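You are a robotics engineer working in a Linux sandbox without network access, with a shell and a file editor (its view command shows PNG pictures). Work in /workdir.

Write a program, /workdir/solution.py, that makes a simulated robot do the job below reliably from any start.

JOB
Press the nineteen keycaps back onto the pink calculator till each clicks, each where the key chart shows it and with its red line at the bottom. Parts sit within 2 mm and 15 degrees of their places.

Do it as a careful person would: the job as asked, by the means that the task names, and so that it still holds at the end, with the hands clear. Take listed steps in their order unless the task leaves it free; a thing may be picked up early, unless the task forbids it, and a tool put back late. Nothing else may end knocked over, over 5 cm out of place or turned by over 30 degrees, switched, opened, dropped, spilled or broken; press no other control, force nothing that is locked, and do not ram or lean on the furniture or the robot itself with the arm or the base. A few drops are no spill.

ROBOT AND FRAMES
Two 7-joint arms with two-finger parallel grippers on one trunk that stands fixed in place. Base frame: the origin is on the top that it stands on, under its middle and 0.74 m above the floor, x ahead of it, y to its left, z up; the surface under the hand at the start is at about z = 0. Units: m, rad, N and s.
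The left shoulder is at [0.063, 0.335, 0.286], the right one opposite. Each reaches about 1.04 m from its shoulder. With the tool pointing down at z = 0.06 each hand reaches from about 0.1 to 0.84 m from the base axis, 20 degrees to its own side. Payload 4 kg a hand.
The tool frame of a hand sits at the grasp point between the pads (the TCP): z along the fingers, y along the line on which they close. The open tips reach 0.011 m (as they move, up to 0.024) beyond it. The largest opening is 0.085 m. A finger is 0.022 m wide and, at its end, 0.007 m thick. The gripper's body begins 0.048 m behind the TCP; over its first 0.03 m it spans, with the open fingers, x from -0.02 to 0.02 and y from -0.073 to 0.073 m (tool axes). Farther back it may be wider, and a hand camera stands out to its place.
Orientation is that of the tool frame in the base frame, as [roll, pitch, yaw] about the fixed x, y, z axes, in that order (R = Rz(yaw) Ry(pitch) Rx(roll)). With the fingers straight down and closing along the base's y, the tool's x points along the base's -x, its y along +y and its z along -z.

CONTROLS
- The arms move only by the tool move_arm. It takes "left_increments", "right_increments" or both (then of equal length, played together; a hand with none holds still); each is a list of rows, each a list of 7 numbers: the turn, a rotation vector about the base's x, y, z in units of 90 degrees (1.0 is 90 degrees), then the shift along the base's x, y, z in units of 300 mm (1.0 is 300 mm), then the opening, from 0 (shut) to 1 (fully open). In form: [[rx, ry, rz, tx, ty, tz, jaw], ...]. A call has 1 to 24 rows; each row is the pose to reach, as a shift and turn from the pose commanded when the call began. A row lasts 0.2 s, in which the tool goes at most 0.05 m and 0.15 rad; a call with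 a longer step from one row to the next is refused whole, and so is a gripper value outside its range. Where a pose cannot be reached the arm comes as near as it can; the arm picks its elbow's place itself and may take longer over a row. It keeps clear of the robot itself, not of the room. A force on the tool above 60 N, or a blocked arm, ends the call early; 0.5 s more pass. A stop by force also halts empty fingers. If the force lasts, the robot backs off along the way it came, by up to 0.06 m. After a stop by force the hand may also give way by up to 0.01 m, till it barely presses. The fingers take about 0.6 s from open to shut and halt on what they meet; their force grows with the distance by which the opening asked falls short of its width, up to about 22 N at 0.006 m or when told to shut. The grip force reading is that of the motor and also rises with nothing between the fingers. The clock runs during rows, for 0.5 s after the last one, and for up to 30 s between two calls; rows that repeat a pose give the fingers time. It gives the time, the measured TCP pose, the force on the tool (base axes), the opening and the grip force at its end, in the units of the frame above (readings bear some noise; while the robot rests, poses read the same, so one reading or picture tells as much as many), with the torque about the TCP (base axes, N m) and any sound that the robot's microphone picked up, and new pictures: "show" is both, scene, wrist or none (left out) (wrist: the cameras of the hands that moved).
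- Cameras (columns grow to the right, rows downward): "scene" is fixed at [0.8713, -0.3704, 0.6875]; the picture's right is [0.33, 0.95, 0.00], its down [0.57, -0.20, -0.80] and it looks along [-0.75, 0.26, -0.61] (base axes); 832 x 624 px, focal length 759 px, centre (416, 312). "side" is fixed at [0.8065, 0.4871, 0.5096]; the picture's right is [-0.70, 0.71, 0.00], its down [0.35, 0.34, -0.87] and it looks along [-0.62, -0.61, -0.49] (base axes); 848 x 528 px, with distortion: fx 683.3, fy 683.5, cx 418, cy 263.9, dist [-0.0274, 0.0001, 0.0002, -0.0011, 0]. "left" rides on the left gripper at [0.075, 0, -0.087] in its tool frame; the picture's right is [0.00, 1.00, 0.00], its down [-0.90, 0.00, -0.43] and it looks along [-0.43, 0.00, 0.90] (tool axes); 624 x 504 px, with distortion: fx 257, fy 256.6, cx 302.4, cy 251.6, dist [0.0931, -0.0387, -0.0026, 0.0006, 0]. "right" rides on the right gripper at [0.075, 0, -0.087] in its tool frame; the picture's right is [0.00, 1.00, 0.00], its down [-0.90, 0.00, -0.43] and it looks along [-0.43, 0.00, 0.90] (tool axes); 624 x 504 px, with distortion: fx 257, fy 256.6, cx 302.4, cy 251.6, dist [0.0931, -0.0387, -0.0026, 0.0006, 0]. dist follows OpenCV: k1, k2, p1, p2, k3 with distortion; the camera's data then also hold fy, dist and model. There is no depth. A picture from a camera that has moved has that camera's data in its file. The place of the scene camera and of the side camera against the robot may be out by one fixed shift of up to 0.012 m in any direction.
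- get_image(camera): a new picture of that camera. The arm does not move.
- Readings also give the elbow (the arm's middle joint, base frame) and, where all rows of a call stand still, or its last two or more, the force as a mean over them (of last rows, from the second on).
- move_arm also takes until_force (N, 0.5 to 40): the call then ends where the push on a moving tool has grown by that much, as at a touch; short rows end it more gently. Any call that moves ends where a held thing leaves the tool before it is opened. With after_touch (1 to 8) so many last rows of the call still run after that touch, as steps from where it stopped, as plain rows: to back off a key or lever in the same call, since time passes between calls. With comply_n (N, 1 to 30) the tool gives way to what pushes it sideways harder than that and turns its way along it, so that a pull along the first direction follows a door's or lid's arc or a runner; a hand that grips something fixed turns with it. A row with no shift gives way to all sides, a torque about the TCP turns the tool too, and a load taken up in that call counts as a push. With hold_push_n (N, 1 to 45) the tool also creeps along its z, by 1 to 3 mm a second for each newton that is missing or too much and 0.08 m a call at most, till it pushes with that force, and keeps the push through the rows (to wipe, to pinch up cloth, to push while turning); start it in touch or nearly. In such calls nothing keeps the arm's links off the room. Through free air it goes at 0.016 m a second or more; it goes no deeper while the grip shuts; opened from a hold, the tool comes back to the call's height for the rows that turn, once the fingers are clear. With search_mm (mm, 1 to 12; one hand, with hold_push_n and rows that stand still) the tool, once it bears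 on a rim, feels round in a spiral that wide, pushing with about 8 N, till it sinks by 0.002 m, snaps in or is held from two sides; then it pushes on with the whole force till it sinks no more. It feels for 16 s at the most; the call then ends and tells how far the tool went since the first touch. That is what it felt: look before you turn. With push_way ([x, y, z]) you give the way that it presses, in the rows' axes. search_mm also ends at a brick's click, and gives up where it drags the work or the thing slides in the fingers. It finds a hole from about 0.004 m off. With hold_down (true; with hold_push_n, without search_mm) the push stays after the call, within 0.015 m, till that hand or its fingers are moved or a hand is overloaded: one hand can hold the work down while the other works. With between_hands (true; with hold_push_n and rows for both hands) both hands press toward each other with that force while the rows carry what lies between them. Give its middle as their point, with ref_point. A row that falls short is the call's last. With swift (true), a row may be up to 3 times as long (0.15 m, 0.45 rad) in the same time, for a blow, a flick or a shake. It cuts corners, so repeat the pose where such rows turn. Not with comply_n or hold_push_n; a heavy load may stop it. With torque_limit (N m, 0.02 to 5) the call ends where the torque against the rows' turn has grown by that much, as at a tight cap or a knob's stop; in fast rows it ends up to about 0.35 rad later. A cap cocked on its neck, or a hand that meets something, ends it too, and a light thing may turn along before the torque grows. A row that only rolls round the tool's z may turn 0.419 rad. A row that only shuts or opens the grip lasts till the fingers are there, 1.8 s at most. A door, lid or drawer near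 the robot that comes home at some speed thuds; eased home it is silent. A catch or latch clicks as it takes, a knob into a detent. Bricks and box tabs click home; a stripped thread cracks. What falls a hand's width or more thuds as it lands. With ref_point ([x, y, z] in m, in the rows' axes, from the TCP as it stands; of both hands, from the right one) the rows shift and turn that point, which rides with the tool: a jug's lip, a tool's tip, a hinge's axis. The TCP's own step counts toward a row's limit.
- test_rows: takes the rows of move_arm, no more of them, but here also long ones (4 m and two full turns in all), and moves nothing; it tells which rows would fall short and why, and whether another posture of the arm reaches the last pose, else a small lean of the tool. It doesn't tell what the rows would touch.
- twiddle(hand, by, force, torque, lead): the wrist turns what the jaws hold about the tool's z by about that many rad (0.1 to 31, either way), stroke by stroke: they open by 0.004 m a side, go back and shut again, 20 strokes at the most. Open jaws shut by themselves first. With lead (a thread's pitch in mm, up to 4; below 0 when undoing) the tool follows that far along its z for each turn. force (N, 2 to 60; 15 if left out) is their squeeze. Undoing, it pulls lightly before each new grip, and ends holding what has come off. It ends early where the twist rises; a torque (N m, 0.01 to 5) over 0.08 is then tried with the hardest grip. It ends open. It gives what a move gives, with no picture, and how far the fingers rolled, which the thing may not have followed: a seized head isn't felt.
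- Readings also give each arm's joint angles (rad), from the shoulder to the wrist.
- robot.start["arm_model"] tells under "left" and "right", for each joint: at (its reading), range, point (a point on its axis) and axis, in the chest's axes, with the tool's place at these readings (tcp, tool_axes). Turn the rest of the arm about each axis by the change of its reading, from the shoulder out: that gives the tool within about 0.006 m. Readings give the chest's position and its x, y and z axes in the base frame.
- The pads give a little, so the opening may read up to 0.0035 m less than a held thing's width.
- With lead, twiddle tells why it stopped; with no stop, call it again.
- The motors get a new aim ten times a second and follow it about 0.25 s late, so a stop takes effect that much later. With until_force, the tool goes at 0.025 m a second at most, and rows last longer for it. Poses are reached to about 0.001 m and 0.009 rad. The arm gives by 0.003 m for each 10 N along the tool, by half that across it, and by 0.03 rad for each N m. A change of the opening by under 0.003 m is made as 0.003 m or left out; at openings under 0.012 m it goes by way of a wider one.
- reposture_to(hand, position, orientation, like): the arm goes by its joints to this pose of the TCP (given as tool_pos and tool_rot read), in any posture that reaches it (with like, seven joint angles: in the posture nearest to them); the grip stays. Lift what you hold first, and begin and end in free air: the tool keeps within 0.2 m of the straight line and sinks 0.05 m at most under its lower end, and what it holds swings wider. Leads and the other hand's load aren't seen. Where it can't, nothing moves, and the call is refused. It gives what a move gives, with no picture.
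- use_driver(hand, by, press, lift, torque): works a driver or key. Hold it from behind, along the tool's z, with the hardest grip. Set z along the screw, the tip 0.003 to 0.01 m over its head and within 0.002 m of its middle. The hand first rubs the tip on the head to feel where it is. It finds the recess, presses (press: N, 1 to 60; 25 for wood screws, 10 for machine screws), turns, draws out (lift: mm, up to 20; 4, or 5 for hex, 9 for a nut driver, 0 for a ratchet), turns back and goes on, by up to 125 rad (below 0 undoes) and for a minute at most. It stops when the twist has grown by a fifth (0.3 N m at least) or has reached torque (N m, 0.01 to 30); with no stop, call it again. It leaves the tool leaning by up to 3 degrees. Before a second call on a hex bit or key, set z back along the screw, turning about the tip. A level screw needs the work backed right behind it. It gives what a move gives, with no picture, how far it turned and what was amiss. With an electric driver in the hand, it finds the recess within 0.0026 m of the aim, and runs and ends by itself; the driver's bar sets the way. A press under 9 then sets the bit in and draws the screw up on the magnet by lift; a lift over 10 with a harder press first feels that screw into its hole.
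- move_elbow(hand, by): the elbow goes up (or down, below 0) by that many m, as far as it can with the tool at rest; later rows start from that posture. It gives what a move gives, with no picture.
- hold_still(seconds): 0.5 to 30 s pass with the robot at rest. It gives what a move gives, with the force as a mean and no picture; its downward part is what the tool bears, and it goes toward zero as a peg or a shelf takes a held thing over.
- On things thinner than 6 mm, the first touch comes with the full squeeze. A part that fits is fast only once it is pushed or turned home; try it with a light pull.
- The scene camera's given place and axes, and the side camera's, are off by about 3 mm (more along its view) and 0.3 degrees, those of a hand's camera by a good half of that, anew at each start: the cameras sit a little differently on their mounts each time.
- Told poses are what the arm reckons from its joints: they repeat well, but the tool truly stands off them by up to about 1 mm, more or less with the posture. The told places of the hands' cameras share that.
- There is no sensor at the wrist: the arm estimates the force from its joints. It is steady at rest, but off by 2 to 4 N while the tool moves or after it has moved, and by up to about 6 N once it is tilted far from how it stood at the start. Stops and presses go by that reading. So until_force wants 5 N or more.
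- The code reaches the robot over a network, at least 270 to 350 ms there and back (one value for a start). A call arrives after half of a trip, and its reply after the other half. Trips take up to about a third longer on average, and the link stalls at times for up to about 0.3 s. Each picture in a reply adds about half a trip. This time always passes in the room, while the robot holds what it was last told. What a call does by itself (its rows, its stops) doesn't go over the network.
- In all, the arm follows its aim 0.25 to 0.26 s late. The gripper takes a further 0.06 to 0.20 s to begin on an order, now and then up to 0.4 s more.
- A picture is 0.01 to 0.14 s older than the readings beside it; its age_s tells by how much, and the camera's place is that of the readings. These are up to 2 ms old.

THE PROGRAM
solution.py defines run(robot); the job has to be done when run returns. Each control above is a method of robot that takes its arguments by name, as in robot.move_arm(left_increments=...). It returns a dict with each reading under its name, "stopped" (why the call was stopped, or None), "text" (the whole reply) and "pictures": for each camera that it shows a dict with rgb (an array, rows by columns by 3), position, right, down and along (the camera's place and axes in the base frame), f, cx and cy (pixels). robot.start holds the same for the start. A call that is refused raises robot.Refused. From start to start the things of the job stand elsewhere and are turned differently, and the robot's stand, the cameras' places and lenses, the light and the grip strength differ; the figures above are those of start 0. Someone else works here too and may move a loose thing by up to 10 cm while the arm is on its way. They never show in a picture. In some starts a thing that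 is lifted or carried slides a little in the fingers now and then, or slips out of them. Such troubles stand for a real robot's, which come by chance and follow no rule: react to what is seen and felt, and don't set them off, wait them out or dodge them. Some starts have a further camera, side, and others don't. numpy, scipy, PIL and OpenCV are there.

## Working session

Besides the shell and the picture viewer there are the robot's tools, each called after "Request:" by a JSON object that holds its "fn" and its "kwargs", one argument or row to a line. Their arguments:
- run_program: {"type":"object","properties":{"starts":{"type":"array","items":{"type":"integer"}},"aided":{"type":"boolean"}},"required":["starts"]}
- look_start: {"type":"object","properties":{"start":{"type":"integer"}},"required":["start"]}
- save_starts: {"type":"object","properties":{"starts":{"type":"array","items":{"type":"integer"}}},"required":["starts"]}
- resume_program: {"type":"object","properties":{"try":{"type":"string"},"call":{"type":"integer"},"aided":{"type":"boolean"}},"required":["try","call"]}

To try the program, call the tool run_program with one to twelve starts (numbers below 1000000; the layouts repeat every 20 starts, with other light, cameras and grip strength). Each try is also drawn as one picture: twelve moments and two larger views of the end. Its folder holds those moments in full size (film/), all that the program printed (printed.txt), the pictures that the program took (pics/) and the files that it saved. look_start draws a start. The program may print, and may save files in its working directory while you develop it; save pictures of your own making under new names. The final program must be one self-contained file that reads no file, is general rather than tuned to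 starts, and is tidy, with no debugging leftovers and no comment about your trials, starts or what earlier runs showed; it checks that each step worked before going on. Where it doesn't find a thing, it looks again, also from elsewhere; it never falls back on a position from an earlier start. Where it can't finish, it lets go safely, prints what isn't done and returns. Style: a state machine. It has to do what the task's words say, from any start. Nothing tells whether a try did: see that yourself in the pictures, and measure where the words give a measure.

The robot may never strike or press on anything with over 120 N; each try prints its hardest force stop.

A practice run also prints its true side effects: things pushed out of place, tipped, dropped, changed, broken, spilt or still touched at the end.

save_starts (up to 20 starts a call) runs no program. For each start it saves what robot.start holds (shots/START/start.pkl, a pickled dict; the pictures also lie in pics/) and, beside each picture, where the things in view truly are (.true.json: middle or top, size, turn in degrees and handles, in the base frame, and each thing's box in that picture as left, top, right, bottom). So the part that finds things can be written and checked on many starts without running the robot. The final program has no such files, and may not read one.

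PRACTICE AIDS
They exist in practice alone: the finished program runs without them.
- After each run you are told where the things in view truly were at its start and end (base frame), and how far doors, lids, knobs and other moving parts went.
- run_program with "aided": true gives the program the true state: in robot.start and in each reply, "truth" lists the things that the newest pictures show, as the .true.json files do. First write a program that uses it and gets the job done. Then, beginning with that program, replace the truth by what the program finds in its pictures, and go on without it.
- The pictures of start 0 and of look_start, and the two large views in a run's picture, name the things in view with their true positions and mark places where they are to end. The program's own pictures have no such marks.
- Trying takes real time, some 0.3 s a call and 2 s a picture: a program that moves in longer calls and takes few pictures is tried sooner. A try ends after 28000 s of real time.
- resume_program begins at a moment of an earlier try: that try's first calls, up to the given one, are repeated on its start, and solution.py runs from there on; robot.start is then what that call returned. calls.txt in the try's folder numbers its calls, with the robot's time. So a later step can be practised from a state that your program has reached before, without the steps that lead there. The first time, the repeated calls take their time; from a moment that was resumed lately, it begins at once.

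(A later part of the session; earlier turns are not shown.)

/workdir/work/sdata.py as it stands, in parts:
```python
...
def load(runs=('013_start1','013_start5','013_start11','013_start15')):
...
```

```bash
cd /workdir && cat src/70_job.py
```

```text
# ---------------------------------------------------------------------------------------------
# The job, as a state machine: each state is a method that returns the next one
# ---------------------------------------------------------------------------------------------

LOOKOUTS = [np.array([x, y, 0.0]) for x, ys in ((0.30, (-0.2, -0.4, 0.0, 0.2, 0.4)), (0.16, (0.15, -0.15, -0.48, 0.48)),
                                                (0.46, (0.4, 0.2, 0.0, -0.2, -0.4))) for y in ys]
WORK_AREA = np.array([[0.03, -0.54], [0.60, 0.54]])     # the part of the table that the survey covers
MAX_TRIES, MAX_CHOICES = 12, 250


class Job:
    def __init__(self, robot):
        self.robot = robot
        self.arms = [Arm(robot, name) for name in ("right", "left")]
        self.arm = self.arms[0]         # the arm at work
        self.table = Table(self.arms)
        self.overview = []              # the pictures of the first look round
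        self.parked, self.calibrated = set(), set()
        self.grip = None
        self.origin = None              # the pose at which the held cap was taken
        self.suspects = []              # places where a cap may have gone astray
        self.cleared = []               # such places that were examined in this round of the search
        self.lookouts = []              # where the search is yet to look
        self.right = None               # the keys that the last check showed as the chart has them
        self.tries = Counter()
        self.random = np.random.default_rng(0)

    def run(self):
        state = self.survey
        while state:
            DEBUG(self, state.__name__)
            try:
                state = state()
            except Dropped:
                state = self.dropped
            except self.robot.Refused as refusal:
                print("The robot refused a move:", refusal)
                state = None
        self.finish()

    def count(self, what):
        self.tries[what] += 1
        return self.tries[what]

    # Moving and looking -----------------------------------------------------------------------

    def park(self, arm):
        for bearing in (0.6, 0.3, 0.0):
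            tip = at_height(arm.shoulder + 0.42 * heading(bearing * arm.side), 0.33)
            poses = route(self.table, arm, Pose(tip, bearing * arm.side + np.clip(arm.polar(arm.pose)[3], 1.0, 5.2)))
            if arm.can_play(poses) and arm.play(poses):
                self.parked.add(arm)
                return

    def travel(self, arm, goal, onward=None):
        """Takes a hand to a pose and a picture there, provided that it can go onward from it."""
        for other in self.arms:
            if other is not arm and other not in self.parked:
                self.park(other)
        if not arm.holding:
            arm.jaw = PICK_JAW
        poses = route(self.table, arm, goal)
        if not arm.can_play(poses + ([onward] if onward else [])):
            DEBUG(self, "barred", arm.name, goal.tip.round(3), round(arm.polar(goal)[3], 2), goal.lean)
            arm.barred.append(onward or goal)
            return False
        self.arm = arm
        self.parked.discard(arm)
        arrived = arm.play(poses, look=True)
        arm.settle()
        return arrived

    def ranked(self, options):
        """The choices of (cost, arm, choice), the cheapest first."""
        return [choice for _, _, choice in sorted(options, key=lambda option: option[0] + 1.5 * (option[1] is not self.arm))]

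    def look_at(self, target, height, arms=None, unlike=(), past=0.055):
        """A picture of the target from about this height and from another side than the given yaws, or None."""
        arms = arms or ([self.arm] if self.arm.holding else self.arms)
        options = self.ranked((cost, arm, (arm, pose)) for arm in arms
                              for cost, pose in viewpoints(self.table, arm, target, height, past)
                              if all(abs(wrap(pose.yaw - yaw)) > 1.4 for yaw in unlike))
        for arm, pose in islice((option for option in options if option[0].reaches(option[1])), 8):
            if self.travel(arm, pose):
                return arm.view
        return None

    def look_round(self, target, height, arms=None, past=0.055):
        """Pictures of the target from up to three sides, all by one hand."""
        yaws = []
        while len(yaws) < 3 and (view := self.look_at(target, height, [self.arm] if yaws else arms, yaws, past)):
            yaws.append(self.arm.pose.yaw)
            yield view

    def note(self, view):
        sighting = self.table.note_board(view)
        self.table.note_caps(view)
        return sighting

    # Getting to know the table ----------------------------------------------------------------

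    def survey(self):
        """Maps what stands on the table, from three pictures a small step apart at each station."""
        right, left = self.arms
        for arm, y, yaw in ((right, -0.35, 0.55), (left, -0.02, 0.0), (left, 0.30, 0.55)):
            station, views = Pose(np.array([0.42, y, SURVEY_Z]), yaw), []
            for step in ([0, 0, 0], [0, 0.04, 0], [-0.04, 0, 0]):
                if self.travel(arm, station.shifted(step)):
                    views.append(arm.view)
            if len(views) > 1:
                self.table.standing = np.vstack([self.table.standing, find_standing(views)])
            self.overview += views[::2]
        return self.read_chart

    def read_chart(self):
        glimpses = [chart.origin for chart in map(find_chart, self.overview) if chart]
        targets = glimpses[:2] + LOOKOUTS
        for _ in range(2 * len(LOOKOUTS)):
            if not targets:
                break
            view = self.look_at(targets.pop(0), 0.17)
            chart = view and find_chart(view)
            if chart and chart.whole and (chart.detail > 850 or self.tries["chart"] > 1):
                self.table.chart = chart
                self.overview.append(view)
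                return self.find_keyboard
            if chart and (count := self.count("chart")) <= 6:
                targets.insert(0, chart.origin + 0.01 * (count - 1) * heading(2.4 * count))
        print("The key chart was not found.")
        return None

    def find_keyboard(self):
        first = self.table.board is None
        hints = [hint for hint in map(find_pink, self.overview) if hint is not None] if first else []
        rounds = ([] if first else [self.table.board.middle]) + LOOKOUTS
        sighting = None
        while not sighting and (hints or rounds):
            if hints:
                view = self.look_at(hints.pop(0), 0.1)
                sighting = view and self.table.note_board(view)
            elif (view := self.look_at(rounds.pop(0), 0.2)) and (hint := find_pink(view)) is not None:
                hints = [hint, hint + [-0.03, 0.0, 0.0]]
        if not sighting:
            print("The calculator was not found.")
            self.tries["choose"] = MAX_CHOICES
            return self.set_down if self.arm.holding else None
        for view in (self.overview if first else []) + [self.arm.view]:
            self.table.note_caps(view)
        return self.carry if self.arm.holding else self.choose

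    def calibrate(self):
        """Finds how the working hand's camera sits, from three sides of the keyboard."""
        arm = self.grip.arm
        seen = [(view, sighting) for view in self.look_round(self.table.board.middle, 0.08, [arm])
                if (sighting := self.note(view))]
        mount = calibrate(*zip(*seen)) if len(seen) > 1 else None
        DEBUG(self, "mount", len(seen), None if mount is None else (mount * 1e3).round(1))
        if mount is not None:
            arm.mount = mount
        if mount is not None or self.count(arm) > 2:
            self.calibrated.add(arm)
        return self.choose if seen else self.find_keyboard

    def search(self):
        """Looks over the table again for caps that are missing."""
        if not self.lookouts:
            rounds = self.count("search")
            if rounds > 3:
                return None
            for arm in self.arms:
                arm.barred = []
            self.suspects += [stray.middle for stray in self.table.strays]
            self.cleared, self.table.strays = [], []
            self.lookouts = [self.table.board.middle] + [place + 0.04 * (rounds - 1) * heading(2.4 * rounds) for place in LOOKOUTS]
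        if view := self.look_at(self.lookouts.pop(0), 0.12):
            self.note(view)
            self.suspect(self.table.strays_in([view]))
        return self.choose

    # One cap ----------------------------------------------------------------------------------

    def best_grip(self, wanted):
        """The best grip for any of these caps and keys; chance has a say for those that gave trouble."""
        wanted = [(cap, key) for cap, key in wanted if accessible(self.table, self.arms, key)]
        for last, grips in product((False, True), (direct_grips, relay_grips)):
            ranked = self.ranked((cost + 0.4 * max(self.tries[key] - 1, 0) * self.random.random(), arm, grip)
                                 for cap, key in wanted if boxed_in(key) == last
                                 for arm in self.arms for cost, grip in grips(self.table, arm, cap, key))
            if ranked:
                return ranked[0]
        return None

    def choose(self):
        """Decides what to do next."""
        table = self.table
        if self.count("choose") > MAX_CHOICES:
            return None
        if len(table.mounted) == KEYS:
            return self.inspect
        if self.suspects:
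            return self.examine
        rescues = self.ranked((cost + 0.5 * self.tries["rescue"] * self.random.random(), arm, grip)
                              for stray in table.strays for arm in self.arms for cost, grip in relay_grips(table, arm, stray))
        if rescues and self.tries["rescue"] < MAX_TRIES:
            self.grip = rescues[0]
            return self.rescue
        self.grip = self.best_grip([(cap, key) for cap, key in table.wanted() if self.tries[key] < MAX_TRIES])
        if self.grip is None:
            return self.search
        return self.approach if self.grip.arm in self.calibrated else self.calibrate

    def approach(self):
        """Goes over the cap and makes sure that it is still there, and which one it is."""
        grip = self.grip
        if not self.travel(grip.arm, lifted(grip.pose), grip.pose):
            return self.choose
        self.table.forget(grip.cap)
        self.note(grip.arm.view)
        self.grip = self.best_grip([(cap, key) for cap, key in self.table.wanted() if gap(cap.place, grip.cap.place) < 0.014])
        if self.grip is None or self.grip.arm is not grip.arm or (grip.release and not self.grip.release):
            self.count(grip.key)
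            return self.choose
        alike = abs(wrap(self.grip.pose.yaw - grip.pose.yaw)) < 0.6 and abs(self.grip.pose.lean - grip.pose.lean) < 0.3
        return self.pick if alike or self.travel(grip.arm, lifted(self.grip.pose), self.grip.pose) else self.choose

    def grasp(self, thinnest):
        """Goes down round the cap, shuts the fingers and lifts it; tells whether they hold it."""
        arm, grip = self.arm, self.grip
        arm.move(lifted(grip.pose, grip.cruise))
        arm.move(grip.pose, until_force=14)
        DEBUG(self, "down", ((arm.pose.tip - grip.pose.tip) * 1e3).round(1))
        if np.linalg.norm(arm.pose.tip - grip.pose.tip) < 0.003:
            arm.move(arm.pose, jaw=0.0)
            DEBUG(self, "shut", round(arm.opening * 1e3, 1))
            arm.holding, arm.clicked = thinnest < arm.opening < 2 * CAP_RADIUS + 0.004, False
        self.table.forget(grip.cap)
        self.grip, self.origin = replace(grip, pose=arm.pose), arm.pose
        if not arm.holding:
            arm.move(arm.pose, jaw=PICK_JAW)
            self.suspects.append(grip.cap.middle)
        arm.move(lifted(grip.pose, grip.cruise))
        return arm.holding

    def pick(self):
        self.count(self.grip.key)
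        if not self.grasp(2 * CAP_RADIUS - 0.003):
            return self.choose
        cap, pose = self.grip.cap, self.grip.pose
        centred = cap.place - (cap.place - pose.tip) @ pose.axes[:, 1] * pose.axes[:, 1]
        self.grip = replace(self.grip, cap=replace(cap, place=centred))
        return self.carry if self.grip.release else self.set_down

    def carry(self):
        """Brings the cap over its stem, or as near it as leaves the keyboard in view."""
        table, goal = self.table, self.grip.on_stem(self.table.board)
        if (self.count(("carry", self.grip.key)) % 5 == 0 or not workable(self.arm, goal)
                or clearance(goal.shifted(0.0015 * UP), table.over_keys(), RELEASE_JAW - 0.002) <= 0):
            return self.set_down
        towards_camera = goal.axes[:, 0]
        hover = goal.at(CRUISE_Z).shifted(min((table.board.middle - goal.tip) @ towards_camera + 0.005, 0.0) * towards_camera)
        if not (self.arm.reaches(hover) and clearance(hover, table.tall()) > 0.004):
            hover = goal.at(CRUISE_Z)
        return self.line_up if self.travel(self.arm, hover, goal) else self.set_down

    def regard_held_cap(self, view):
        """Takes in where the picture shows the cap in the fingers; tells whether it still sits well."""
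        grip, pose = self.grip, self.arm.pose
        place = pose.tip + pose.axes @ grip.pose.axes.T @ (grip.cap.place - grip.pose.tip)
        yaw = grip.cap.yaw + pose.yaw - grip.pose.yaw
        caps = find_caps(view, self.table.chart, place[2], place, 0.004) + [self.table.chart.read(view, place, yaw)]
        cap = max((cap for cap in caps if gap(cap.place, place) < 0.005), key=lambda cap: cap.fit, default=None)
        DEBUG(self, "held", cap and cap.key, cap and round(cap.fit, 2), cap and ((cap.place - place) @ pose.axes * 1e3).round(1)[:2],
              cap and round(np.degrees(wrap(cap.yaw - yaw)), 1))
        if cap is None or not cap.could_be(grip.key) or gap(cap.place, place) > 0.002:
            return False
        self.grip = replace(grip, cap=cap, pose=pose)
        return True

    def line_up(self):
        """Measures the held cap against the keyboard in one picture."""
        view, planned = self.arm.view, self.grip.on_stem(self.table.board)
        if not self.regard_held_cap(view):
            return self.set_down
        if not self.note(view) and self.count(("unseen", self.grip.key)) % 2:
            return self.find_keyboard
        goal = self.grip.on_stem(self.table.board)
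        if gap(goal.tip, planned.tip) > 0.008 or abs(wrap(goal.yaw - planned.yaw)) > 0.15:
            return self.carry
        return self.lower

    def lower(self):
        """Sets the cap on its stem, and lets go once a picture shows it there."""
        arm, table = self.arm, self.table
        height = CRUISE_Z
        for tolerance in (0.001, 0.0012, 0.0015):
            goal = self.grip.on_stem(table.board)
            arm.move(arm.pose.at(height), goal.at(height), goal.at(CRUISE_Z - 0.010))
            arrived = arm.move(goal, look=True) and arm.pose.tip[2] < goal.tip[2] + 0.0012
            table.note_board(arm.view)
            if not arrived or not self.regard_held_cap(arm.view):
                break
            miss, height = gap(self.grip.cap.place, table.board.keys(0.0)[self.grip.key]), CRUISE_Z - 0.010
            DEBUG(self, "miss", round(miss * 1e3, 1))
            if miss < tolerance:
                arm.holding = False
                arm.move(goal, jaw=RELEASE_JAW)
                arm.move(goal.at(CRUISE_Z), look=True)
                return self.check_seat
            if miss > 0.005:
                break
        arm.move(arm.pose.at(CRUISE_Z))
        if arrived or self.count(("blocked", self.grip.key)) % 2:
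            return self.carry
        self.suspects.append(goal.tip)
        return self.set_down

    def check_seat(self):
        """Makes sure that the cap rests on its stem before it is pressed."""
        table, key, view = self.table, self.grip.key, self.arm.view
        table.note_board(view)
        place = table.board.keys(RESTING_Z)[key]
        caps = find_caps(view, table.chart, RESTING_Z, place, 0.002) + [table.chart.read(view, place, table.board.yaw)]
        DEBUG(self, "rests", [(round(c.fit, 2), round(gap(c.place, place) * 1e3, 1), round(np.degrees(wrap(c.yaw - table.board.yaw)))) for c in caps])
        if any(table.board.bears(cap, key) for cap in caps):
            return self.press
        self.suspects.append(place)
        return self.examine

    def press(self):
        """Presses the cap home with shut fingers, harder each time till it clicks."""
        arm, key = self.arm, self.grip.key
        above = Pose(self.table.board.keys(SEATED_Z + 0.008)[key], arm.pose.yaw)
        arm.move(above.at(CRUISE_Z), jaw=0.0)
        arm.move(above)
        for depth in (0.005, 0.008, 0.011):
            arm.move(above.at(SEATED_Z), above.at(SEATED_Z - depth))
            DEBUG(self, "press", depth, arm.clicked)
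            level = abs(arm.pose.tip[2] - SEATED_Z) < 0.0025
            if arm.clicked or not level:
                break
        home = level and (arm.clicked or self.tries["press", key] > 0 and arm.pose.tip[2] < SEATED_Z)
        arm.move(above.at(CRUISE_Z))
        if not home:
            self.count(("press", key))
            self.suspects.append(above.tip)
            return self.examine
        self.table.mounted.add(key)
        self.tries["search"] = self.tries["rescue"] = 0
        self.lookouts = []
        return self.choose

    def set_down(self):
        """Puts the held cap on a bare spot, to be gripped anew; failing all spots, back where it was."""
        arm, grip, table = self.arm, self.grip, self.table
        for pose in rightings(table, grip) if grip.key is None else stopovers(table, self.arms, grip):
            if workable(arm, pose) and self.travel(arm, lifted(pose, grip.cruise), pose):
                self.note(arm.view)
                if clearance(pose, table.obstacles()) > 0.002:
                    break
        else:
            pose = self.origin
            self.travel(arm, lifted(pose, grip.cruise))
        arm.move(pose.shifted(0.0003 * UP), until_force=6)
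        arm.holding = False
        arm.move(arm.pose, jaw=arm.opening + 0.005)
        arm.play([arm.pose] * 4)
        arm.move(lifted(pose), look=True)
        self.note(arm.view)
        if all(gap(cap.place, pose.tip) > 0.025 for cap in table.loose):
            self.suspects.insert(0, pose.tip)
        return self.choose

    # Caps that have gone astray ---------------------------------------------------------------

    def dropped(self):
        """Gets clear, and notes where to look for the cap."""
        arm, board = self.arm, self.table.board
        place = arm.pose.tip
        arm.move(arm.pose.at(max(place[2], 0.075)))
        self.suspects[:0] = [place] + [board.middle] * int(board.covers(place, 0.06) and gap(place, board.middle) > 0.04)
        return self.examine

    def suspect(self, strays):
        for stray in strays:
            known = self.suspects + self.cleared + [other.middle for other in self.table.strays]
            if (stray.middle[:2] == stray.middle[:2].clip(*WORK_AREA)).all() and all(gap(stray.middle, place) > 0.025 for place in known):
                self.suspects.append(stray.middle)

    def examine(self):
        """Looks at a suspected place from three sides, unless all caps turn out to be in order."""
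        table, place, views = self.table, at_height(self.suspects.pop(0), CAP_HEIGHT), []
        table.strays = [stray for stray in table.strays if gap(stray.middle, place) > 0.02]
        for view in self.look_round(place, 0.075, past=0.025):
            views.append(view)
            sighting = self.note(view)
            for key, cap in sighting.caps.items() if sighting else ():
                if key not in table.mounted and table.board.bears(cap, key) and self.tries["press", key] < 2:
                    return self.reach_key(cap, key)
            if table.complete():
                self.suspects = []
                return self.choose
        found = [stray for stray in table.strays_in(views) if stray.likeness > 0.42] if views else []
        DEBUG(self, "strays", len(views), [((s.middle * 1e3).round().tolist(), s.normal.round(2).tolist(), round(s.likeness, 2)) for s in found])
        self.cleared.append(place)
        table.strays = ([stray for stray in table.strays if gap(stray.middle, place) > 0.05]
                        + [stray for stray in found if gap(stray.middle, place) <= 0.05])
        self.suspect([stray for stray in found if gap(stray.middle, place) > 0.05])
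        if table.complete():
            self.suspects = []
        return self.choose

    def reach_key(self, cap, key):
        """Goes over a cap that was found on its own stem."""
        table = self.table
        table.strays = [stray for stray in table.strays if gap(stray.middle, cap.place) > 0.01]
        poses = [(arm, Pose(table.board.keys(SEATED_Z)[key], yaw)) for arm in self.arms for yaw in YAWS]
        for arm, pose in self.ranked((effort(arm, pose), arm, (arm, pose)) for arm, pose in poses if clearance(pose, table.tall()) > 0):
            if workable(arm, pose) and self.travel(arm, pose.at(CRUISE_Z), pose):
                self.grip, arm.clicked = Grip(arm, cap, key, pose), False
                return self.check_seat if self.count(("seat", key)) < 3 else self.press
        return self.choose

    def rescue(self):
        """Picks up a cap that does not lie face up on the table."""
        grip = self.grip
        if not self.travel(grip.arm, lifted(grip.pose, grip.cruise), grip.pose):
            return self.choose
        self.count("rescue")
        return self.set_down if self.grasp(CAP_HEIGHT - 0.003) else self.choose

    # The end ----------------------------------------------------------------------------------

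    def inspect(self):
        """Checks each key against the chart."""
        table, self.right = self.table, set()
        for view in self.look_round(table.board.middle, 0.08):
            if sighting := self.note(view):
                self.right |= {key for key, cap in sighting.caps.items() if table.board.bears(cap, key)}
                DEBUG(self, "final", [(k, c.key, round(gap(c.place, table.board.keys(0.0)[k]) * 1e3, 1), round(np.degrees(wrap(c.yaw - table.board.yaw)))) for k, c in sighting.caps.items()])
            if len(self.right) == KEYS:
                break
        return self.choose if len(table.mounted) < KEYS else None

    def finish(self):
        """Lets go, takes the hands clear and reports."""
        try:
            if self.arm.holding:
                self.set_down()
        except Dropped:
            print("A cap fell while it was being put back.")
        for arm in self.arms:
            if arm not in self.parked:
                self.park(arm)
        for key in range(KEYS):
            name = f"row {key // COLS + 1}, key {key % COLS + 1}"
            if key not in self.table.mounted:
                print(f"Not done: {name}.")
            elif self.right is not None and key not in self.right:
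                print(f"Pressed home, but not seen to match the chart: {name}.")
        if self.right is not None and len(self.right) == KEYS:
            print("All caps have clicked home and match the chart.")


def run(robot):
    Job(robot).run()
```

```bash
cd /workdir && cat work/debug.py; cat work/exp5.py; cat work/odd.py; cat work/odd2.py; cat work/lib.py; ls runs | tail -30
```

```text
def DEBUG(job, *what):
    job = JOB[0] = job or JOB[0]
    a = job.arm
    g = job.grip
    r = a.reply
    with open("debug.txt", "a") as f:
        print(f"{r['time']:6.1f}", a.name[0], *what, "|", f"#{PICS[0]}", (a.pose.tip * 1e3).round(1), f"tw{a.polar(a.pose)[3]:.2f} q7 {r[a.name + '_joint angles'][6]:.2f} ln{a.pose.lean:.2f} op{a.opening * 1e3:.1f}",
              f"key {g.key} {'R' if not g.release else 'S' if g.release == SHALLOW[1] else 'D'}" if g else "", len(job.table.loose), len(job.table.mounted), r["stopped"] or "", "SHORT" if "out of reach" in r["text"] else "", [k for k in r if k.startswith("heard")] and r.get("heard") or "", file=f)


PICS, JOB = [0], [None]
_run = run


def run(robot):
    class Counted:
        start, Refused = robot.start, robot.Refused

        def __getattr__(self, name):
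            def call(**kw):
                r = getattr(robot, name)(**kw)
                PICS[0] += len(r.get("pictures") or {})
                if name == "test_rows" and "every row is in reach" not in r["text"]:
                    with open("debug.txt", "a") as f:
                        print("   0.0 - test", r["text"].split("(", 1)[-1][:110], "|", file=f)
                return r
            return call
    _run(Counted())

class Exp(Job):
    """releases caps on purpose during carries, to practise the recovery"""
    rng=None
    def choose(self):
        if self.arm.reply['time']>1500 or self.tries['search']>1: return None
        return Job.choose(self)
    def carry(self):
        A=self.arm; T=self.table
        if self.rng is None: self.rng=np.random.default_rng(int(abs(A.pose.tip[1])*1e5)); self.done=set()
        rng=self.rng
        if len(T.mounted) not in self.done and len(T.mounted) in (2,5,8,11,14,17,19):
            self.done.add(len(T.mounted))
            goal=self.grip.on_stem(T.board)
            for _ in range(20):
                f=rng.choice([rng.uniform(0.2,0.7),rng.uniform(0.6,1.0),rng.uniform(0.8,1.0)])
                p=Pose(at_height(A.pose.tip*(1-f)+goal.tip*f+rng.uniform(-0.01,0.01,3),0.048),A.pose.yaw,rng.choice([0,0,0.2,-0.2]))
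                if A.reaches(p) and clearance(p,T.tall())>0.015 and self.travel(A,p):
                    A.holding=False; A.move(p,jaw=PICK_JAW); DEBUG(self,'LETGO'); raise Dropped
        return Job.carry(self)

def _run(robot):
    Exp(robot).run()
import sys,re,glob
# prints non-routine lines of debug.txt
NEXT={'survey':['read_chart'],'read_chart':['find_keyboard'],'find_keyboard':['choose'],'calibrate':['choose'],'choose':['approach','calibrate','inspect'],'approach':['pick'],'pick':['carry'],'carry':['line_up'],'line_up':['lower'],'lower':['check_seat'],'check_seat':['press'],'press':['choose']}
def odd(path,maxn=60):
    prev=None;out=[];last=None
    for l in open(path):
        l=l.rstrip(); w=l.split(); tag=w[2]
        show=False
        if w[3]=='|':
            if prev and tag not in NEXT.get(prev,[]): show=True; l=l.replace(tag,prev+'>'+tag,1)
            if prev in('search',) or tag=='search': show=prev=='choose' and last!='search'; 
            if prev=='set_down' and tag=='choose': show=False
            if tag!='choose': last=tag
            prev=tag
        elif tag=='held' and 'None' in l: show=True
        elif tag=='rests':
            T=eval(l.split('rests')[1].split('|')[0]); show=not T or T[0][0]<0.88 or T[0][1]>1.0 or abs(T[0][2])>6
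        elif tag=='held':
            m=re.match(r'.*held (\S+) (\S+) \[\s*(\S+)\s+(\S+)\s*\] (\S+)',l); f,x,y,a=map(float,m.groups()[1:])
            show=f<0.85 or max(abs(x),abs(y))>1.25 or abs(a)>5
        elif tag=='miss':
            m=re.findall(r'-?\d+\.\d*',l.split('|')[0].split('miss')[1]); show=not m or max(abs(float(x)) for x in m)>0.89
        elif tag=='down':
            m=re.findall(r'-?\d+\.\d*',l.split('|')[0].split('down')[1]); show=max(abs(float(x)) for x in m)>1.2 or 'stopped' in l
        elif tag=='shut': show=not 19<float(w[3])<21
        elif tag=='press': show='0.005 True' not in l
        elif tag=='mount': show='mount 3 [' not in l
        elif tag=='final':
            T=eval(l.split('final')[1].split('|')[0]); l=f"{w[0]} final n={len(T)} wrong={[t for t in T if t[0]!=t[1]]} maxoff={max(t[2] for t in T)} maxturn={max(abs(t[3]) for t in T)}"; show=True
        else: show=True
        if show or 'SHORT' in l: out.append(re.sub(r' +',' ',re.sub(r'q7 \S+ |ln-?0.0[01] ','',l))[:170])
    print('==',path.split('/')[-2],len(out))
    print('\n'.join(out[:maxn]))
n=int(sys.argv[2]) if len(sys.argv)>2 else 40
for p in sorted(glob.glob(f'/workdir/runs/{sys.argv[1]}*/debug.txt')): odd(p,n)
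import sys,re,subprocess
# drop-related story of a run
out=subprocess.run(['python3','/workdir/work/odd.py',sys.argv[1],'5000'],capture_output=True,text=True).stdout.split('\n')
t0,t1=(float(sys.argv[2]),float(sys.argv[3])) if len(sys.argv)>3 else (0,1e9)
for l in out:
    w=l.split()
    if len(w)<3 or w[0]=='==': print(l); continue
    if not t0<=float(w[0])<=t1: continue
    if re.search(r'examine>choose|choose>examine|LETGO>|dropped>exam|choose>rescue|strays \d \[\]|search|line_up>find|find_keyboard>carry',l): continue
    l=re.sub(r'\.0\b','',l); l=re.sub(r'tw\S+ ','',l); l=l.replace('key None R','R').replace('stopped in row','stop').replace(', ',',')
    print(l[:135])
import glob,pickle,numpy as np,cv2,sys,time
def load_src():
    return ''.join(open(f).read() for f in sorted(glob.glob('/workdir/src/*.py')))
open('/workdir/work/sol.py','w').write(load_src())
sys.path.insert(0,'/workdir/work')
from sol import *
def pics(run):
    log=pickle.load(open(f'/workdir/runs/{run}/log.pkl','rb'))
    return [p for r in log for k,p in (r.get('pictures') or {}).items() if k in('left','right')]
NAMES='ON 7 8 9 / C 4 5 6 x % 1 2 3 - 00 0 . = +'.split()
import json,os
from PIL import Image
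def shot(path):
    path=path if path.startswith('/') else '/workdir/runs/'+path
    path=path.removesuffix('.png')
    p=json.load(open(path+'.json')); p['rgb']=np.array(Image.open(path+'.png').convert('RGB')); return p
def shots(run):
    return [(os.path.basename(f)[:-4],shot(f)) for f in sorted(glob.glob(f'/workdir/runs/{run}/pics/*.png')) if f.endswith(('left.png','right.png')) and not os.path.basename(f).startswith('000')]
def chart_of(run):
    best=None
    for n,p in shots(run)[:20]:
        c=find_chart(View(p))
        if c and c.whole and (best is None or c.detail>best.detail): best=c
    return best
def at_time(run,t):
    """picture name nearest to robot time t"""
    import re
    calls=[(int(l.split()[0]),float(l.split()[1])) for l in open(f'/workdir/runs/{run}/calls.txt')]
    return min(calls,key=lambda c:abs(c[1]-t))[0]
def tip_of(v):
    R=np.array([[0,1,0],[-0.9026,0,-0.4305],[-0.4305,0,0.9026]])
    ax=v.axes.T@R
    return v.position+ax@np.array([-0.075,0,0.087+0.0243]),ax
def pic_at(run,t):
    """the last picture taken at or before robot time t (pictures are numbered by step, calls.txt by call)"""
    calls=[l.split() for l in open(f'/workdir/runs/{run}/calls.txt')]
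    return calls
def names(run):
    return [os.path.basename(f)[:-4] for f in sorted(glob.glob(f'/workdir/runs/{run}/pics/*.png'),key=lambda f:int(os.path.basename(f).split('_')[0])) if f.endswith(('left.png','right.png')) and not os.path.basename(f).startswith('000')]
def near_pics(run,xyz,tol=1.0):
    out=[]
    for n in names(run):
        p=json.load(open(f'/workdir/runs/{run}/pics/{n}.json')); p['rgb']=np.zeros((2,2,3))
        if np.linalg.norm(tip_of(View(p))[0]*1e3-xyz)<tol: out.append(n)
    return out
def sheet(run,ns,box=None,scale=1,cols=3,out='/workdir/work/a.png',gain=1.0):
    ims=[]
    for n in ns:
        if isinstance(n,int): n=names(run)[n-1]
        im=cv2.imread(f'/workdir/runs/{run}/pics/{n}.png')
        if box: im=im[box[1]:box[3],box[0]:box[2]]
        im=cv2.resize((im*gain).clip(0,255).astype('u1'),None,fx=scale,fy=scale,interpolation=cv2.INTER_CUBIC)
        cv2.putText(im,n,(3,14),0,0.5,(0,0,255),1); ims.append(im)
    while len(ims)%cols: ims.append(ims[0]*0)
    cv2.imwrite(out,np.vstack([np.hstack(ims[i:i+cols]) for i in range(0,len(ims),cols)]))
002_start0
003_start0
004_start2
005_start0
006_start11
006_start15
006_start5
007_start0
008_start0
009_start0
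010_start1
010_start2
010_start3
010_start4
011_start0
011_start2
012_start3
013_start1
013_start11
013_start15
013_start5
014_start11
014_start15
014_start5
014_start6
015_start11
015_start6
015_start7
015_start8
```

```bash
cd /workdir && python3 work/odd2.py 015_start8 | grep -v " - test\|barred" | tail -60 | cut -c1-150; grep -c " - test" runs/015_start*/debug.txt
```

```text
 605 l held 14 0.98 [1.8 0.3] -0.2 | #104 [214.8 -74. 47.5] op19.5 key 14 D 10 9
 608.3 l miss 1.8 | #105 [199.1 -76.5 26.3] op19.5 key 14 D 10 9 snap
 611.3 l miss 2 | #106 [200.5 -77.3 26.7] op19.5 key 14 D 10 9
 614.3 l miss 1.9 | #107 [202.2 -77.5 26.5] op19.5 key 14 D 10 9
 615.7 l lower>carry | #107 [202.3 -77.8 47.1] op19.5 key 14 D 10 9
 621.4 l find_keyboard>dropped | #110 [271. -1.4 195.8] op0 key 14 D 10 9 stop 1 (left hand): the held thing left the tool; the command
 633 l strays 3 [([111,-59,38],[0.06,0.12,0.99],0.73)] | #113 [246.7 -7.7 75. ] op30 key 14 D 10 9
 644.1 l examine>check_seat | #116 [ 121.5 -113.4 47.8] op30 key 14 R 10 9
 648.2 l press 0.005 False | #116 [ 121.3 -112.7 30.4] op0 key 14 R 10 9
 649.4 l press 0.008 False | #116 [ 121.3 -112.7 30.4] op0 key 14 R 10 9
 650.6 l press 0.011 False | #116 [ 121.4 -112.9 30.3] op0 key 14 R 10 9
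 651.6 l press>examine | #116 [ 121.5 -112.7 47.9] op0 key 14 R 10 9
 656.2 l examine>check_seat | #118 [ 121.7 -112.9 47.5] op30 key 14 R 10 9
 660.2 l press 0.005 False | #118 [ 121.3 -112.6 30.6] op0 key 14 R 10 9
 661.4 l press 0.008 False | #118 [ 121.3 -112.6 30.5] op0 key 14 R 10 9
 662.6 l press 0.011 False | #118 [ 121.4 -112.8 30.4] op0 key 14 R 10 9
 738.3 r carry>LETGO | #130 [169.5 -60.9 47.7] ln-0.20 op30 key 3 D 8 11
 752.6 r strays 3 [([163,-77,25],[-1,0.09,0.03],0.89)] | #133 [145.7 -67.5 74.8] op30 key 3 D 8 11
 763.8 r shut 11.1 | #134 [162.8 -77.6 31.1] op11.1 R 8 11
 764.8 r rescue>set_down | #134 [163. -77. 66.3] op11.1 R 8 11
 788 r strays 3 [([277,-169,10],[-0.87,0.49,-0.02],0.81)] | #139 [ 255.7 -156.8 74.8] op30.3 R 8 11
 804.8 r rescue>set_down | #140 [ 265.1 -161.4 65.7] ln-0.25 op19.5 R 8 11
 845.5 r approach>choose | #146 [177.2 -88. 48.5] op0 key 11 D 8 12
 916.3 r carry>LETGO | #156 [152.9 -30.5 48. ] op29.7 key 7 S 5 14
 930.5 r strays 3 [([148,-21,28],[0.31,0.93,-0.18],0.78)] | #159 [160.4 -54.1 74.6] op29.7 key 7 S 5 14
 930.5 r rescue>choose | #159 [160.4 -54.1 74.6] op29.7 R 5 14
 943.3 r shut 11.7 | #160 [149. -20.6 31.8] op11.7 R 5 14
 944.3 r rescue>set_down | #160 [147.8 -21. 65.7] op11.7 R 5 14
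 946.3 r set_down>dropped | #161 [158.8 18.3 79.3] ln0.18 op0 R 5 14 stop 4 (right hand): the held thing left the tool; the commanded p
 984.2 r pick>set_down | #167 [269.7 233.4 48.1] op19.5 key 19 R 4 15
1068.1 l carry>LETGO | #179 [159.1 -8.9 48.2] op29.7 key 6 S 2 17
1079.6 l strays 3 [([162,-18,25],[0.65,-0.76,-0.07],0.82)] | #182 [137.3 3.2 75.2] op29.7 key 6 S 2 17
1091.6 l shut 11.1 | #183 [161. -17.2 31.4] op11.1 R 2 17
1092.5 l rescue>set_down | #183 [161.9 -17.2 66.4] op11.1 R 2 17
1113 l strays 3 [([152,-78,36],[0.07,0.22,0.97],0.99),([161,92,10],[0.87,-0.5,-0.02],0.88),([126,-77,36],[0.06,0.2,0.98],0.84),([
1126.2 l rescue>set_down | #189 [160.8 92.8 66.2] op19.5 R 2 17
1158.9 l lower>dropped | #193 [ 94.3 -83.2 37.7] op0 key 18 S 2 17
1171.9 l strays 3 [([91,-78,27],[-0.18,0.47,0.86],1.14)] | #196 [117.9 -89.6 75. ] op30 key 18 S 2 17
1186.8 l rescue>set_down | #197 [ 89.9 -71.9 66.7] ln0.25 op19.5 R 2 17
1188.5 l set_down>dropped | #198 [ 138.2 -144.9 65.7] ln0.11 op0 R 2 17 stop 3 (left hand): the held thing left the tool; the commanded
1217.8 l strays 3 [([59,-65,6],[-0.01,0.03,-1],0.46)] | #204 [113.5 -71.4 75.1] op30 R 2 17
1284.1 r shut 0 | #212 [267.9 230.6 10.2] op0 key 6 S 1 18
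1286.6 r pick>choose | #212 [267.6 229.9 48.2] op30 key 6 S 0 18
1303.9 r shut 0 | #215 [267.6 230. 10.1] op0 key 6 S 1 18
1306.4 r pick>choose | #215 [267.6 229.1 48. ] op30 key 6 S 0 18
1319.9 r down [-0.5 -0.5 40.9] | #218 [270. 240.5 48.4] op30 key 6 S 1 18 SHORT
1321.9 r pick>choose | #218 [269.9 240.5 48.3] op30 key 6 S 0 18 SHORT
1345.7 r held 6 0.99 [-0.2 -0.2] 8.9 | #223 [143.8 -30.7 47.2] op19.5 key 6 S 0 18
1345.7 r line_up>carry | #223 [143.8 -30.7 47.2] op19.5 key 6 S 0 18
1386.8 r strays 2 [([57,-64,7],[0.02,0.15,-0.99],0.68)] | #232 [ 129.5 -114.5 74.7] op30 0 19
1407.7 r strays 3 [([57,-65,6],[0.02,0,-1],0.52)] | #235 [ 97.6 -126.3 124.5] op30 0 19
1422.7 r down [-2.3 -1.8 0.1] | #236 [ 48.3 -66.7 9.2] ln-0.50 op30 R 0 19
1425.4 r rescue>set_down | #236 [ 78.9 -66.3 65.8] ln-0.51 op20.1 R 0 19
1432.3 r set_down>dropped | #237 [130. 135.6 41.3] ln0.90 op0 R 0 19 stop 1 (right hand): the held thing left the tool; the commanded p
1440.5 r strays 2 [([152,-46,43],[-0.69,0.42,0.59],0.96),([137,138,6],[-0.06,-0.04,-1],0.83)] | #239 [130.6 110.7 74.7] op30 key None 
1440.5 r rescue>choose | #239 [130.6 110.7 74.7] op30 R 0 19
1455.7 r rescue>set_down | #240 [160.9 151.8 66.3] ln-0.50 op20.1 R 0 19
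1476.2 r strays 2 [([209,190,11],[0.47,0.88,0.01],0.79)] | #244 [185.4 205.2 75.4] op29.7 R 0 19
1490.6 r rescue>set_down | #245 [215.5 202. 66.2] ln-0.25 op20.1 R 0 19

runs/015_start11/debug.txt:38
runs/015_start6/debug.txt:32
runs/015_start7/debug.txt:223
runs/015_start8/debug.txt:47
```

```bash
cd /workdir && grep -n " - test" runs/015_start7/debug.txt | head -40 | cut -c1-170; grep -h " - test" runs/015_start*/debug.txt | sed 's/[0-9.]\+/N/g' | sort | uniq -c | sort -rn | head -20
```

```text
2:   0.0 - test row 6: joint 6, 7 at its end (1 is at the shoulder); short by 0.029 m and 0.017 rad; another posture of the ar |
3:   0.0 - test row 4: joint 6, 7 at its end (1 is at the shoulder); short by 0.02 m and 0.017 rad; another posture of the arm |
4:   0.0 - test row 4: joint 6, 7 at its end (1 is at the shoulder); short by 0.017 m and 0.052 rad; another posture of the ar |
5:   0.0 - test row 6: joint 6, 7 at its end (1 is at the shoulder); short by 0.029 m and 0.017 rad; another posture of the ar |
6:   0.0 - test row 4: joint 6, 7 at its end (1 is at the shoulder); short by 0.02 m and 0.017 rad; another posture of the arm |
7:   0.0 - test row 4: joint 6, 7 at its end (1 is at the shoulder); short by 0.017 m and 0.052 rad; another posture of the ar |
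8:   0.0 - test row 6: joint 6, 7 at its end (1 is at the shoulder); short by 0.029 m and 0.017 rad; another posture of the ar |
9:   0.0 - test row 4: joint 6, 7 at its end (1 is at the shoulder); short by 0.02 m and 0.017 rad; another posture of the arm |
10:   0.0 - test row 4: joint 6, 7 at its end (1 is at the shoulder); short by 0.017 m and 0.052 rad; another posture of the ar |
11:   0.0 - test row 6: joint 6, 7 at its end (1 is at the shoulder); short by 0.029 m and 0.017 rad; another posture of the ar |
12:   0.0 - test row 4: joint 6, 7 at its end (1 is at the shoulder); short by 0.02 m and 0.017 rad; another posture of the arm |
13:   0.0 - test row 4: joint 6, 7 at its end (1 is at the shoulder); short by 0.017 m and 0.052 rad; another posture of the ar |
14:   0.0 - test row 6: joint 6, 7 at its end (1 is at the shoulder); short by 0.029 m and 0.017 rad; another posture of the ar |
15:   0.0 - test row 4: joint 6, 7 at its end (1 is at the shoulder); short by 0.02 m and 0.017 rad; another posture of the arm |
16:   0.0 - test row 4: joint 6, 7 at its end (1 is at the shoulder); short by 0.017 m and 0.052 rad; another posture of the ar |
17:   0.0 - test row 6: joint 6, 7 at its end (1 is at the shoulder); short by 0.029 m and 0.017 rad; another posture of the ar |
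18:   0.0 - test row 4: joint 6, 7 at its end (1 is at the shoulder); short by 0.02 m and 0.017 rad; another posture of the arm |
19:   0.0 - test row 4: joint 6, 7 at its end (1 is at the shoulder); short by 0.017 m and 0.052 rad; another posture of the ar |
21:   0.0 - test row 6: joint 6, 7 at its end (1 is at the shoulder); short by 0.029 m and 0.017 rad; another posture of the ar |
22:   0.0 - test row 4: joint 6, 7 at its end (1 is at the shoulder); short by 0.02 m and 0.017 rad; another posture of the arm |
23:   0.0 - test row 4: joint 6, 7 at its end (1 is at the shoulder); short by 0.017 m and 0.052 rad; another posture of the ar |
25:   0.0 - test row 6: joint 6, 7 at its end (1 is at the shoulder); short by 0.029 m and 0.017 rad; another posture of the ar |
26:   0.0 - test row 4: joint 6, 7 at its end (1 is at the shoulder); short by 0.02 m and 0.017 rad; another posture of the arm |
27:   0.0 - test row 3: the arm would meet the other arm; short by 0.006 m and 0.017 rad; another posture of the arm reaches th |
30:   0.0 - test row 6: joint 6, 7 at its end (1 is at the shoulder); short by 0.029 m and 0.017 rad; another posture of the ar |
31:   0.0 - test row 4: joint 6, 7 at its end (1 is at the shoulder); short by 0.02 m and 0.017 rad; another posture of the arm |
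32:   0.0 - test row 4: joint 6, 7 at its end (1 is at the shoulder); short by 0.017 m and 0.052 rad; another posture of the ar |
33:   0.0 - test row 6: joint 6, 7 at its end (1 is at the shoulder); short by 0.029 m and 0.017 rad; another posture of the ar |
34:   0.0 - test row 4: joint 6, 7 at its end (1 is at the shoulder); short by 0.02 m and 0.017 rad; another posture of the arm |
35:   0.0 - test row 4: joint 6, 7 at its end (1 is at the shoulder); short by 0.017 m and 0.052 rad; another posture of the ar |
36:   0.0 - test row 6: joint 6, 7 at its end (1 is at the shoulder); short by 0.029 m and 0.017 rad; another posture of the ar |
37:   0.0 - test row 4: joint 6, 7 at its end (1 is at the shoulder); short by 0.02 m and 0.017 rad; another posture of the arm |
38:   0.0 - test row 4: joint 6, 7 at its end (1 is at the shoulder); short by 0.017 m and 0.052 rad; another posture of the ar |
42:   0.0 - test row 6: joint 6, 7 at its end (1 is at the shoulder); short by 0.029 m and 0.017 rad; another posture of the ar |
43:   0.0 - test row 4: joint 6, 7 at its end (1 is at the shoulder); short by 0.02 m and 0.017 rad; another posture of the arm |
44:   0.0 - test row 4: joint 6, 7 at its end (1 is at the shoulder); short by 0.017 m and 0.052 rad; another posture of the ar |
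49:   0.0 - test row 6: joint 6, 7 at its end (1 is at the shoulder); short by 0.029 m and 0.017 rad; another posture of the ar |
50:   0.0 - test row 4: joint 6, 7 at its end (1 is at the shoulder); short by 0.02 m and 0.017 rad; another posture of the arm |
51:   0.0 - test row 4: joint 6, 7 at its end (1 is at the shoulder); short by 0.017 m and 0.052 rad; another posture of the ar |
63:   0.0 - test row 6: joint 6, 7 at its end (1 is at the shoulder); short by 0.029 m and 0.017 rad; another posture of the ar |
    140    N - test row N: joint N, N at its end (N is at the shoulder); short by N m and N rad; another posture of the ar |
     70    N - test row N: joint N, N at its end (N is at the shoulder); short by N m and N rad; another posture of the arm |
     21    N - test row N: the arm would meet the robot's body; short by N m and N rad; another posture of the arm reaches |
     21    N - test row N: joint N, N at its end (N is at the shoulder); short by N m and N rad; another posture of the a |
     21    N - test row N: joint N at its end (N is at the shoulder); short by N m and N rad; another posture of the arm r |
     15    N - test row N: joint N at its end (N is at the shoulder); short by N m and N rad; another posture of the arm  |
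     10    N - test row N: joint N at its end (N is at the shoulder); short by N m and N rad; another posture of the arm re |
      9    N - test row N: the arm would meet the robot's body; short by N m and N rad; another posture of the arm reaches  |
      7    N - test row N: the arm would meet the other arm; short by N m and N rad; no clear posture reaches the last pose |
      6    N - test row N: the arm would meet the other arm; short by N m and N rad; no clear posture reaches the last pos |
      4    N - test row N: the arm would meet the robot's body; short by N m and N rad; another posture of the arm reache |
      4    N - test row N: the arm would meet the other arm; short by N m and N rad; another posture of the arm reaches th |
      4    N - test row N: joint N, N at its end (N is at the shoulder); short by N m and N rad; another posture of the arm  |
      3    N - test row N: the arm would meet the other arm; short by N m and N rad; no clear posture reaches the last pose  |
      3    N - test row N: the arm would meet the other arm; short by N m and N rad; no clear posture reaches the last po |
      1    N - test row N: the arm would meet the robot's body; short by N m and N rad; no clear posture reaches the last po |
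      1    N - test row N: joint N, N, N at its end (N is at the shoulder); short by N m and N rad; another posture of the  |
```

```bash
cd /workdir && python3 - <<'E'
import pickle,numpy as np
np.set_printoptions(precision=2,suppress=True,linewidth=200)
for s in range(20):
    d=pickle.load(open(f'shots/{s}/start.pkl','rb'))
    for a in('left','right'):
        print(s,a[0],np.array(d[a+'_tool_pos']),np.array(d[a+'_tool_rot']),np.array(d[a+'_joint angles']),np.array(d[a+'_elbow']),end='  ' if a=='left' else '\n') if 0 else None
    print(s,'L',np.array(d['left_tool_pos']),np.array(d['left_joint angles']),'R',np.array(d['right_tool_pos']),np.array(d['right_joint angles']))
m=d['arm_model']
for a in('left','right'):
    print(a)
    for k,v in m[a].items(): print(k,np.array(v).round(3).tolist())
E
head -30 runs/015_start7/debug.txt | grep -v " - test" | cut -c1-150
```

```text
0 L [ 0.38 -0.01  0.26] [ 0.55  0.45 -0.42  1.48  0.19  1.25  2.15] R [ 0.4  -0.47  0.3 ] [ 0.33  0.19  0.9   1.74 -0.15  1.28 -2.54]
1 L [0.54 0.02 0.3 ] [ 0.43  0.68 -0.32  0.93  0.2   1.56  2.46] R [ 0.46 -0.45  0.33] [ 0.52  0.39  1.19  1.51 -0.36  1.49 -2.47]
2 L [0.38 0.02 0.28] [ 0.72  0.35 -0.08  1.52  0.03  1.27  2.33] R [ 0.46 -0.43  0.28] [ 0.45  0.35  0.96  1.65 -0.3   1.3  -2.57]
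3 L [0.38 0.02 0.26] [ 0.72  0.36 -0.08  1.57  0.03  1.21  2.34] R [ 0.48 -0.47  0.31] [ 0.33  0.44  1.01  1.49 -0.37  1.42 -2.45]
4 L [0.54 0.05 0.34] [ 0.36  0.64 -0.36  0.89  0.21  1.65  2.5 ] R [ 0.44 -0.49  0.31] [ 0.22  0.31  0.84  1.58 -0.24  1.36 -2.49]
5 L [ 0.37 -0.04  0.25] [ 0.79  0.46 -0.12  1.44  0.06  1.24  2.23] R [ 0.42 -0.47  0.27] [ 0.14  0.26  0.66  1.73 -0.17  1.21 -2.58]
6 L [ 0.38 -0.01  0.34] [ 0.85  0.36  0.04  1.29 -0.01  1.48  2.33] R [ 0.4  -0.49  0.35] [ 0.1   0.15  0.64  1.59 -0.09  1.44 -2.59]
7 L [ 0.38 -0.02  0.27] [ 0.79  0.42 -0.06  1.45  0.03  1.27  2.29] R [ 0.4  -0.37  0.35] [ 1.89 -0.62  1.28  1.68  0.6   1.65  2.52]
8 L [ 0.54 -0.07  0.29] [ 0.69  0.82  0.02  0.68 -0.01  1.64  2.46] R [ 0.43 -0.58  0.29] [-0.32  0.36  0.41  1.49 -0.14  1.32 -2.41]
9 L [0.54 0.02 0.29] [ 0.45  0.69 -0.29  0.95  0.18  1.52  2.46] R [ 0.52 -0.42  0.27] [ 0.43  0.52  0.99  1.5  -0.45  1.36 -2.55]
10 L [0.46 0.06 0.26] [ 0.35  0.48 -0.39  1.44  0.18  1.26  2.39] R [ 0.49 -0.39  0.24] [ 0.48  0.45  0.92  1.65 -0.38  1.23 -2.62]
11 L [0.54 0.   0.29] [ 0.48  0.72 -0.28  0.9   0.18  1.55  2.45] R [ 0.48 -0.55  0.25] [-0.09  0.48  0.6   1.5  -0.28  1.25 -2.42]
12 L [ 0.37 -0.03  0.33] [ 0.94  0.41  0.14  1.26 -0.06  1.48  2.33] R [ 0.47 -0.59  0.27] [-0.26  0.47  0.47  1.41 -0.21  1.31 -2.4 ]
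13 L [0.54 0.04 0.29] [ 0.36  0.66 -0.38  1.02  0.23  1.49  2.46] R [ 0.43 -0.33  0.25] [-2.24 -0.84 -1.35  1.79 -0.81  1.59 -2.15]
14 L [0.54 0.   0.29] [ 0.48  0.71 -0.27  0.89  0.17  1.56  2.45] R [ 0.48 -0.55  0.26] [-0.08  0.47  0.61  1.48 -0.27  1.28 -2.42]
15 L [ 0.37 -0.03  0.27] [ 0.89  0.44  0.06  1.4  -0.03  1.3   2.31] R [ 0.39 -0.42  0.3 ] [ 0.65  0.13  1.06  1.79 -0.12  1.28 -2.7 ]
16 L [0.54 0.03 0.34] [ 0.47  0.65 -0.2   0.84  0.12  1.65  2.52] R [ 0.44 -0.44  0.31] [ 0.48  0.32  1.03  1.63 -0.28  1.36 -2.55]
17 L [ 0.38 -0.01  0.26] [ 0.74  0.41 -0.13  1.48  0.05  1.25  2.27] R [ 0.42 -0.46  0.26] [ 0.38  0.32  0.98  1.78 -0.28  1.19 -2.47]
18 L [0.54 0.05 0.33] [ 0.4   0.64 -0.29  0.91  0.17  1.62  2.51] R [ 0.48 -0.4   0.26] [ 0.47  0.42  0.93  1.65 -0.35  1.25 -2.61]
19 L [0.38 0.01 0.25] [ 0.77  0.39 -0.03  1.57  0.01  1.18  2.34] R [ 0.44 -0.48  0.3 ] [ 0.24  0.32  0.85  1.59 -0.24  1.35 -2.5 ]
left
at [0.773, 0.393, -0.029, 1.569, 0.011, 1.179, 2.339]
range [[-3.054, 3.054], [-2.199, 2.199], [-3.054, 3.054], [0.035, 2.531], [-3.054, 3.054], [-2.042, 2.042], [-3.054, 3.054]]
point [[0.06, 0.33, -0.128], [0.064, 0.334, 0.0], [0.126, 0.282, 0.194], [0.179, 0.221, 0.389], [0.308, 0.078, 0.309], [0.376, 0.008, 0.269], [0.376, 0.007, 0.101]]
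axis [[0.0, 0.0, -1.0], [0.698, 0.716, 0.0], [0.274, -0.268, 0.924], [0.717, 0.697, -0.011], [0.641, -0.666, -0.382], [0.72, 0.694, -0.001], [-0.0, -0.001, -1.0]]
   0.0 r survey | #0 [ 397.7 -370.8  324. ] tw0.13 q7 2.52 ln0.00 op85.3  0 0   
  35.0 l read_chart | #9 [379.5 300.2 249.3] tw0.66 q7 2.52 ln-0.00 op30.4  0 0   
  43.4 l find_keyboard | #10 [ 256.1 -305.5  169.3] tw2.07 q7 1.11 ln-0.01 op30.4  0 0   
  48.2 l choose | #11 [271.5  34.8 100.4] tw2.01 q7 1.24 ln0.00 op30.4  18 1   
  48.2 l calibrate | #11 [271.5  34.8 100.4] tw2.01 q7 1.24 ln0.00 op30.4 key 9 D 18 1   Traceback (most recent call last):
  File "<stdin>", line 11, in <module>
numpy._core._exceptions._UFuncOutputCastingError: Cannot cast ufunc 'multiply' output from dtype('float64') to dtype('bool') with casting rule 'same_kind'
```

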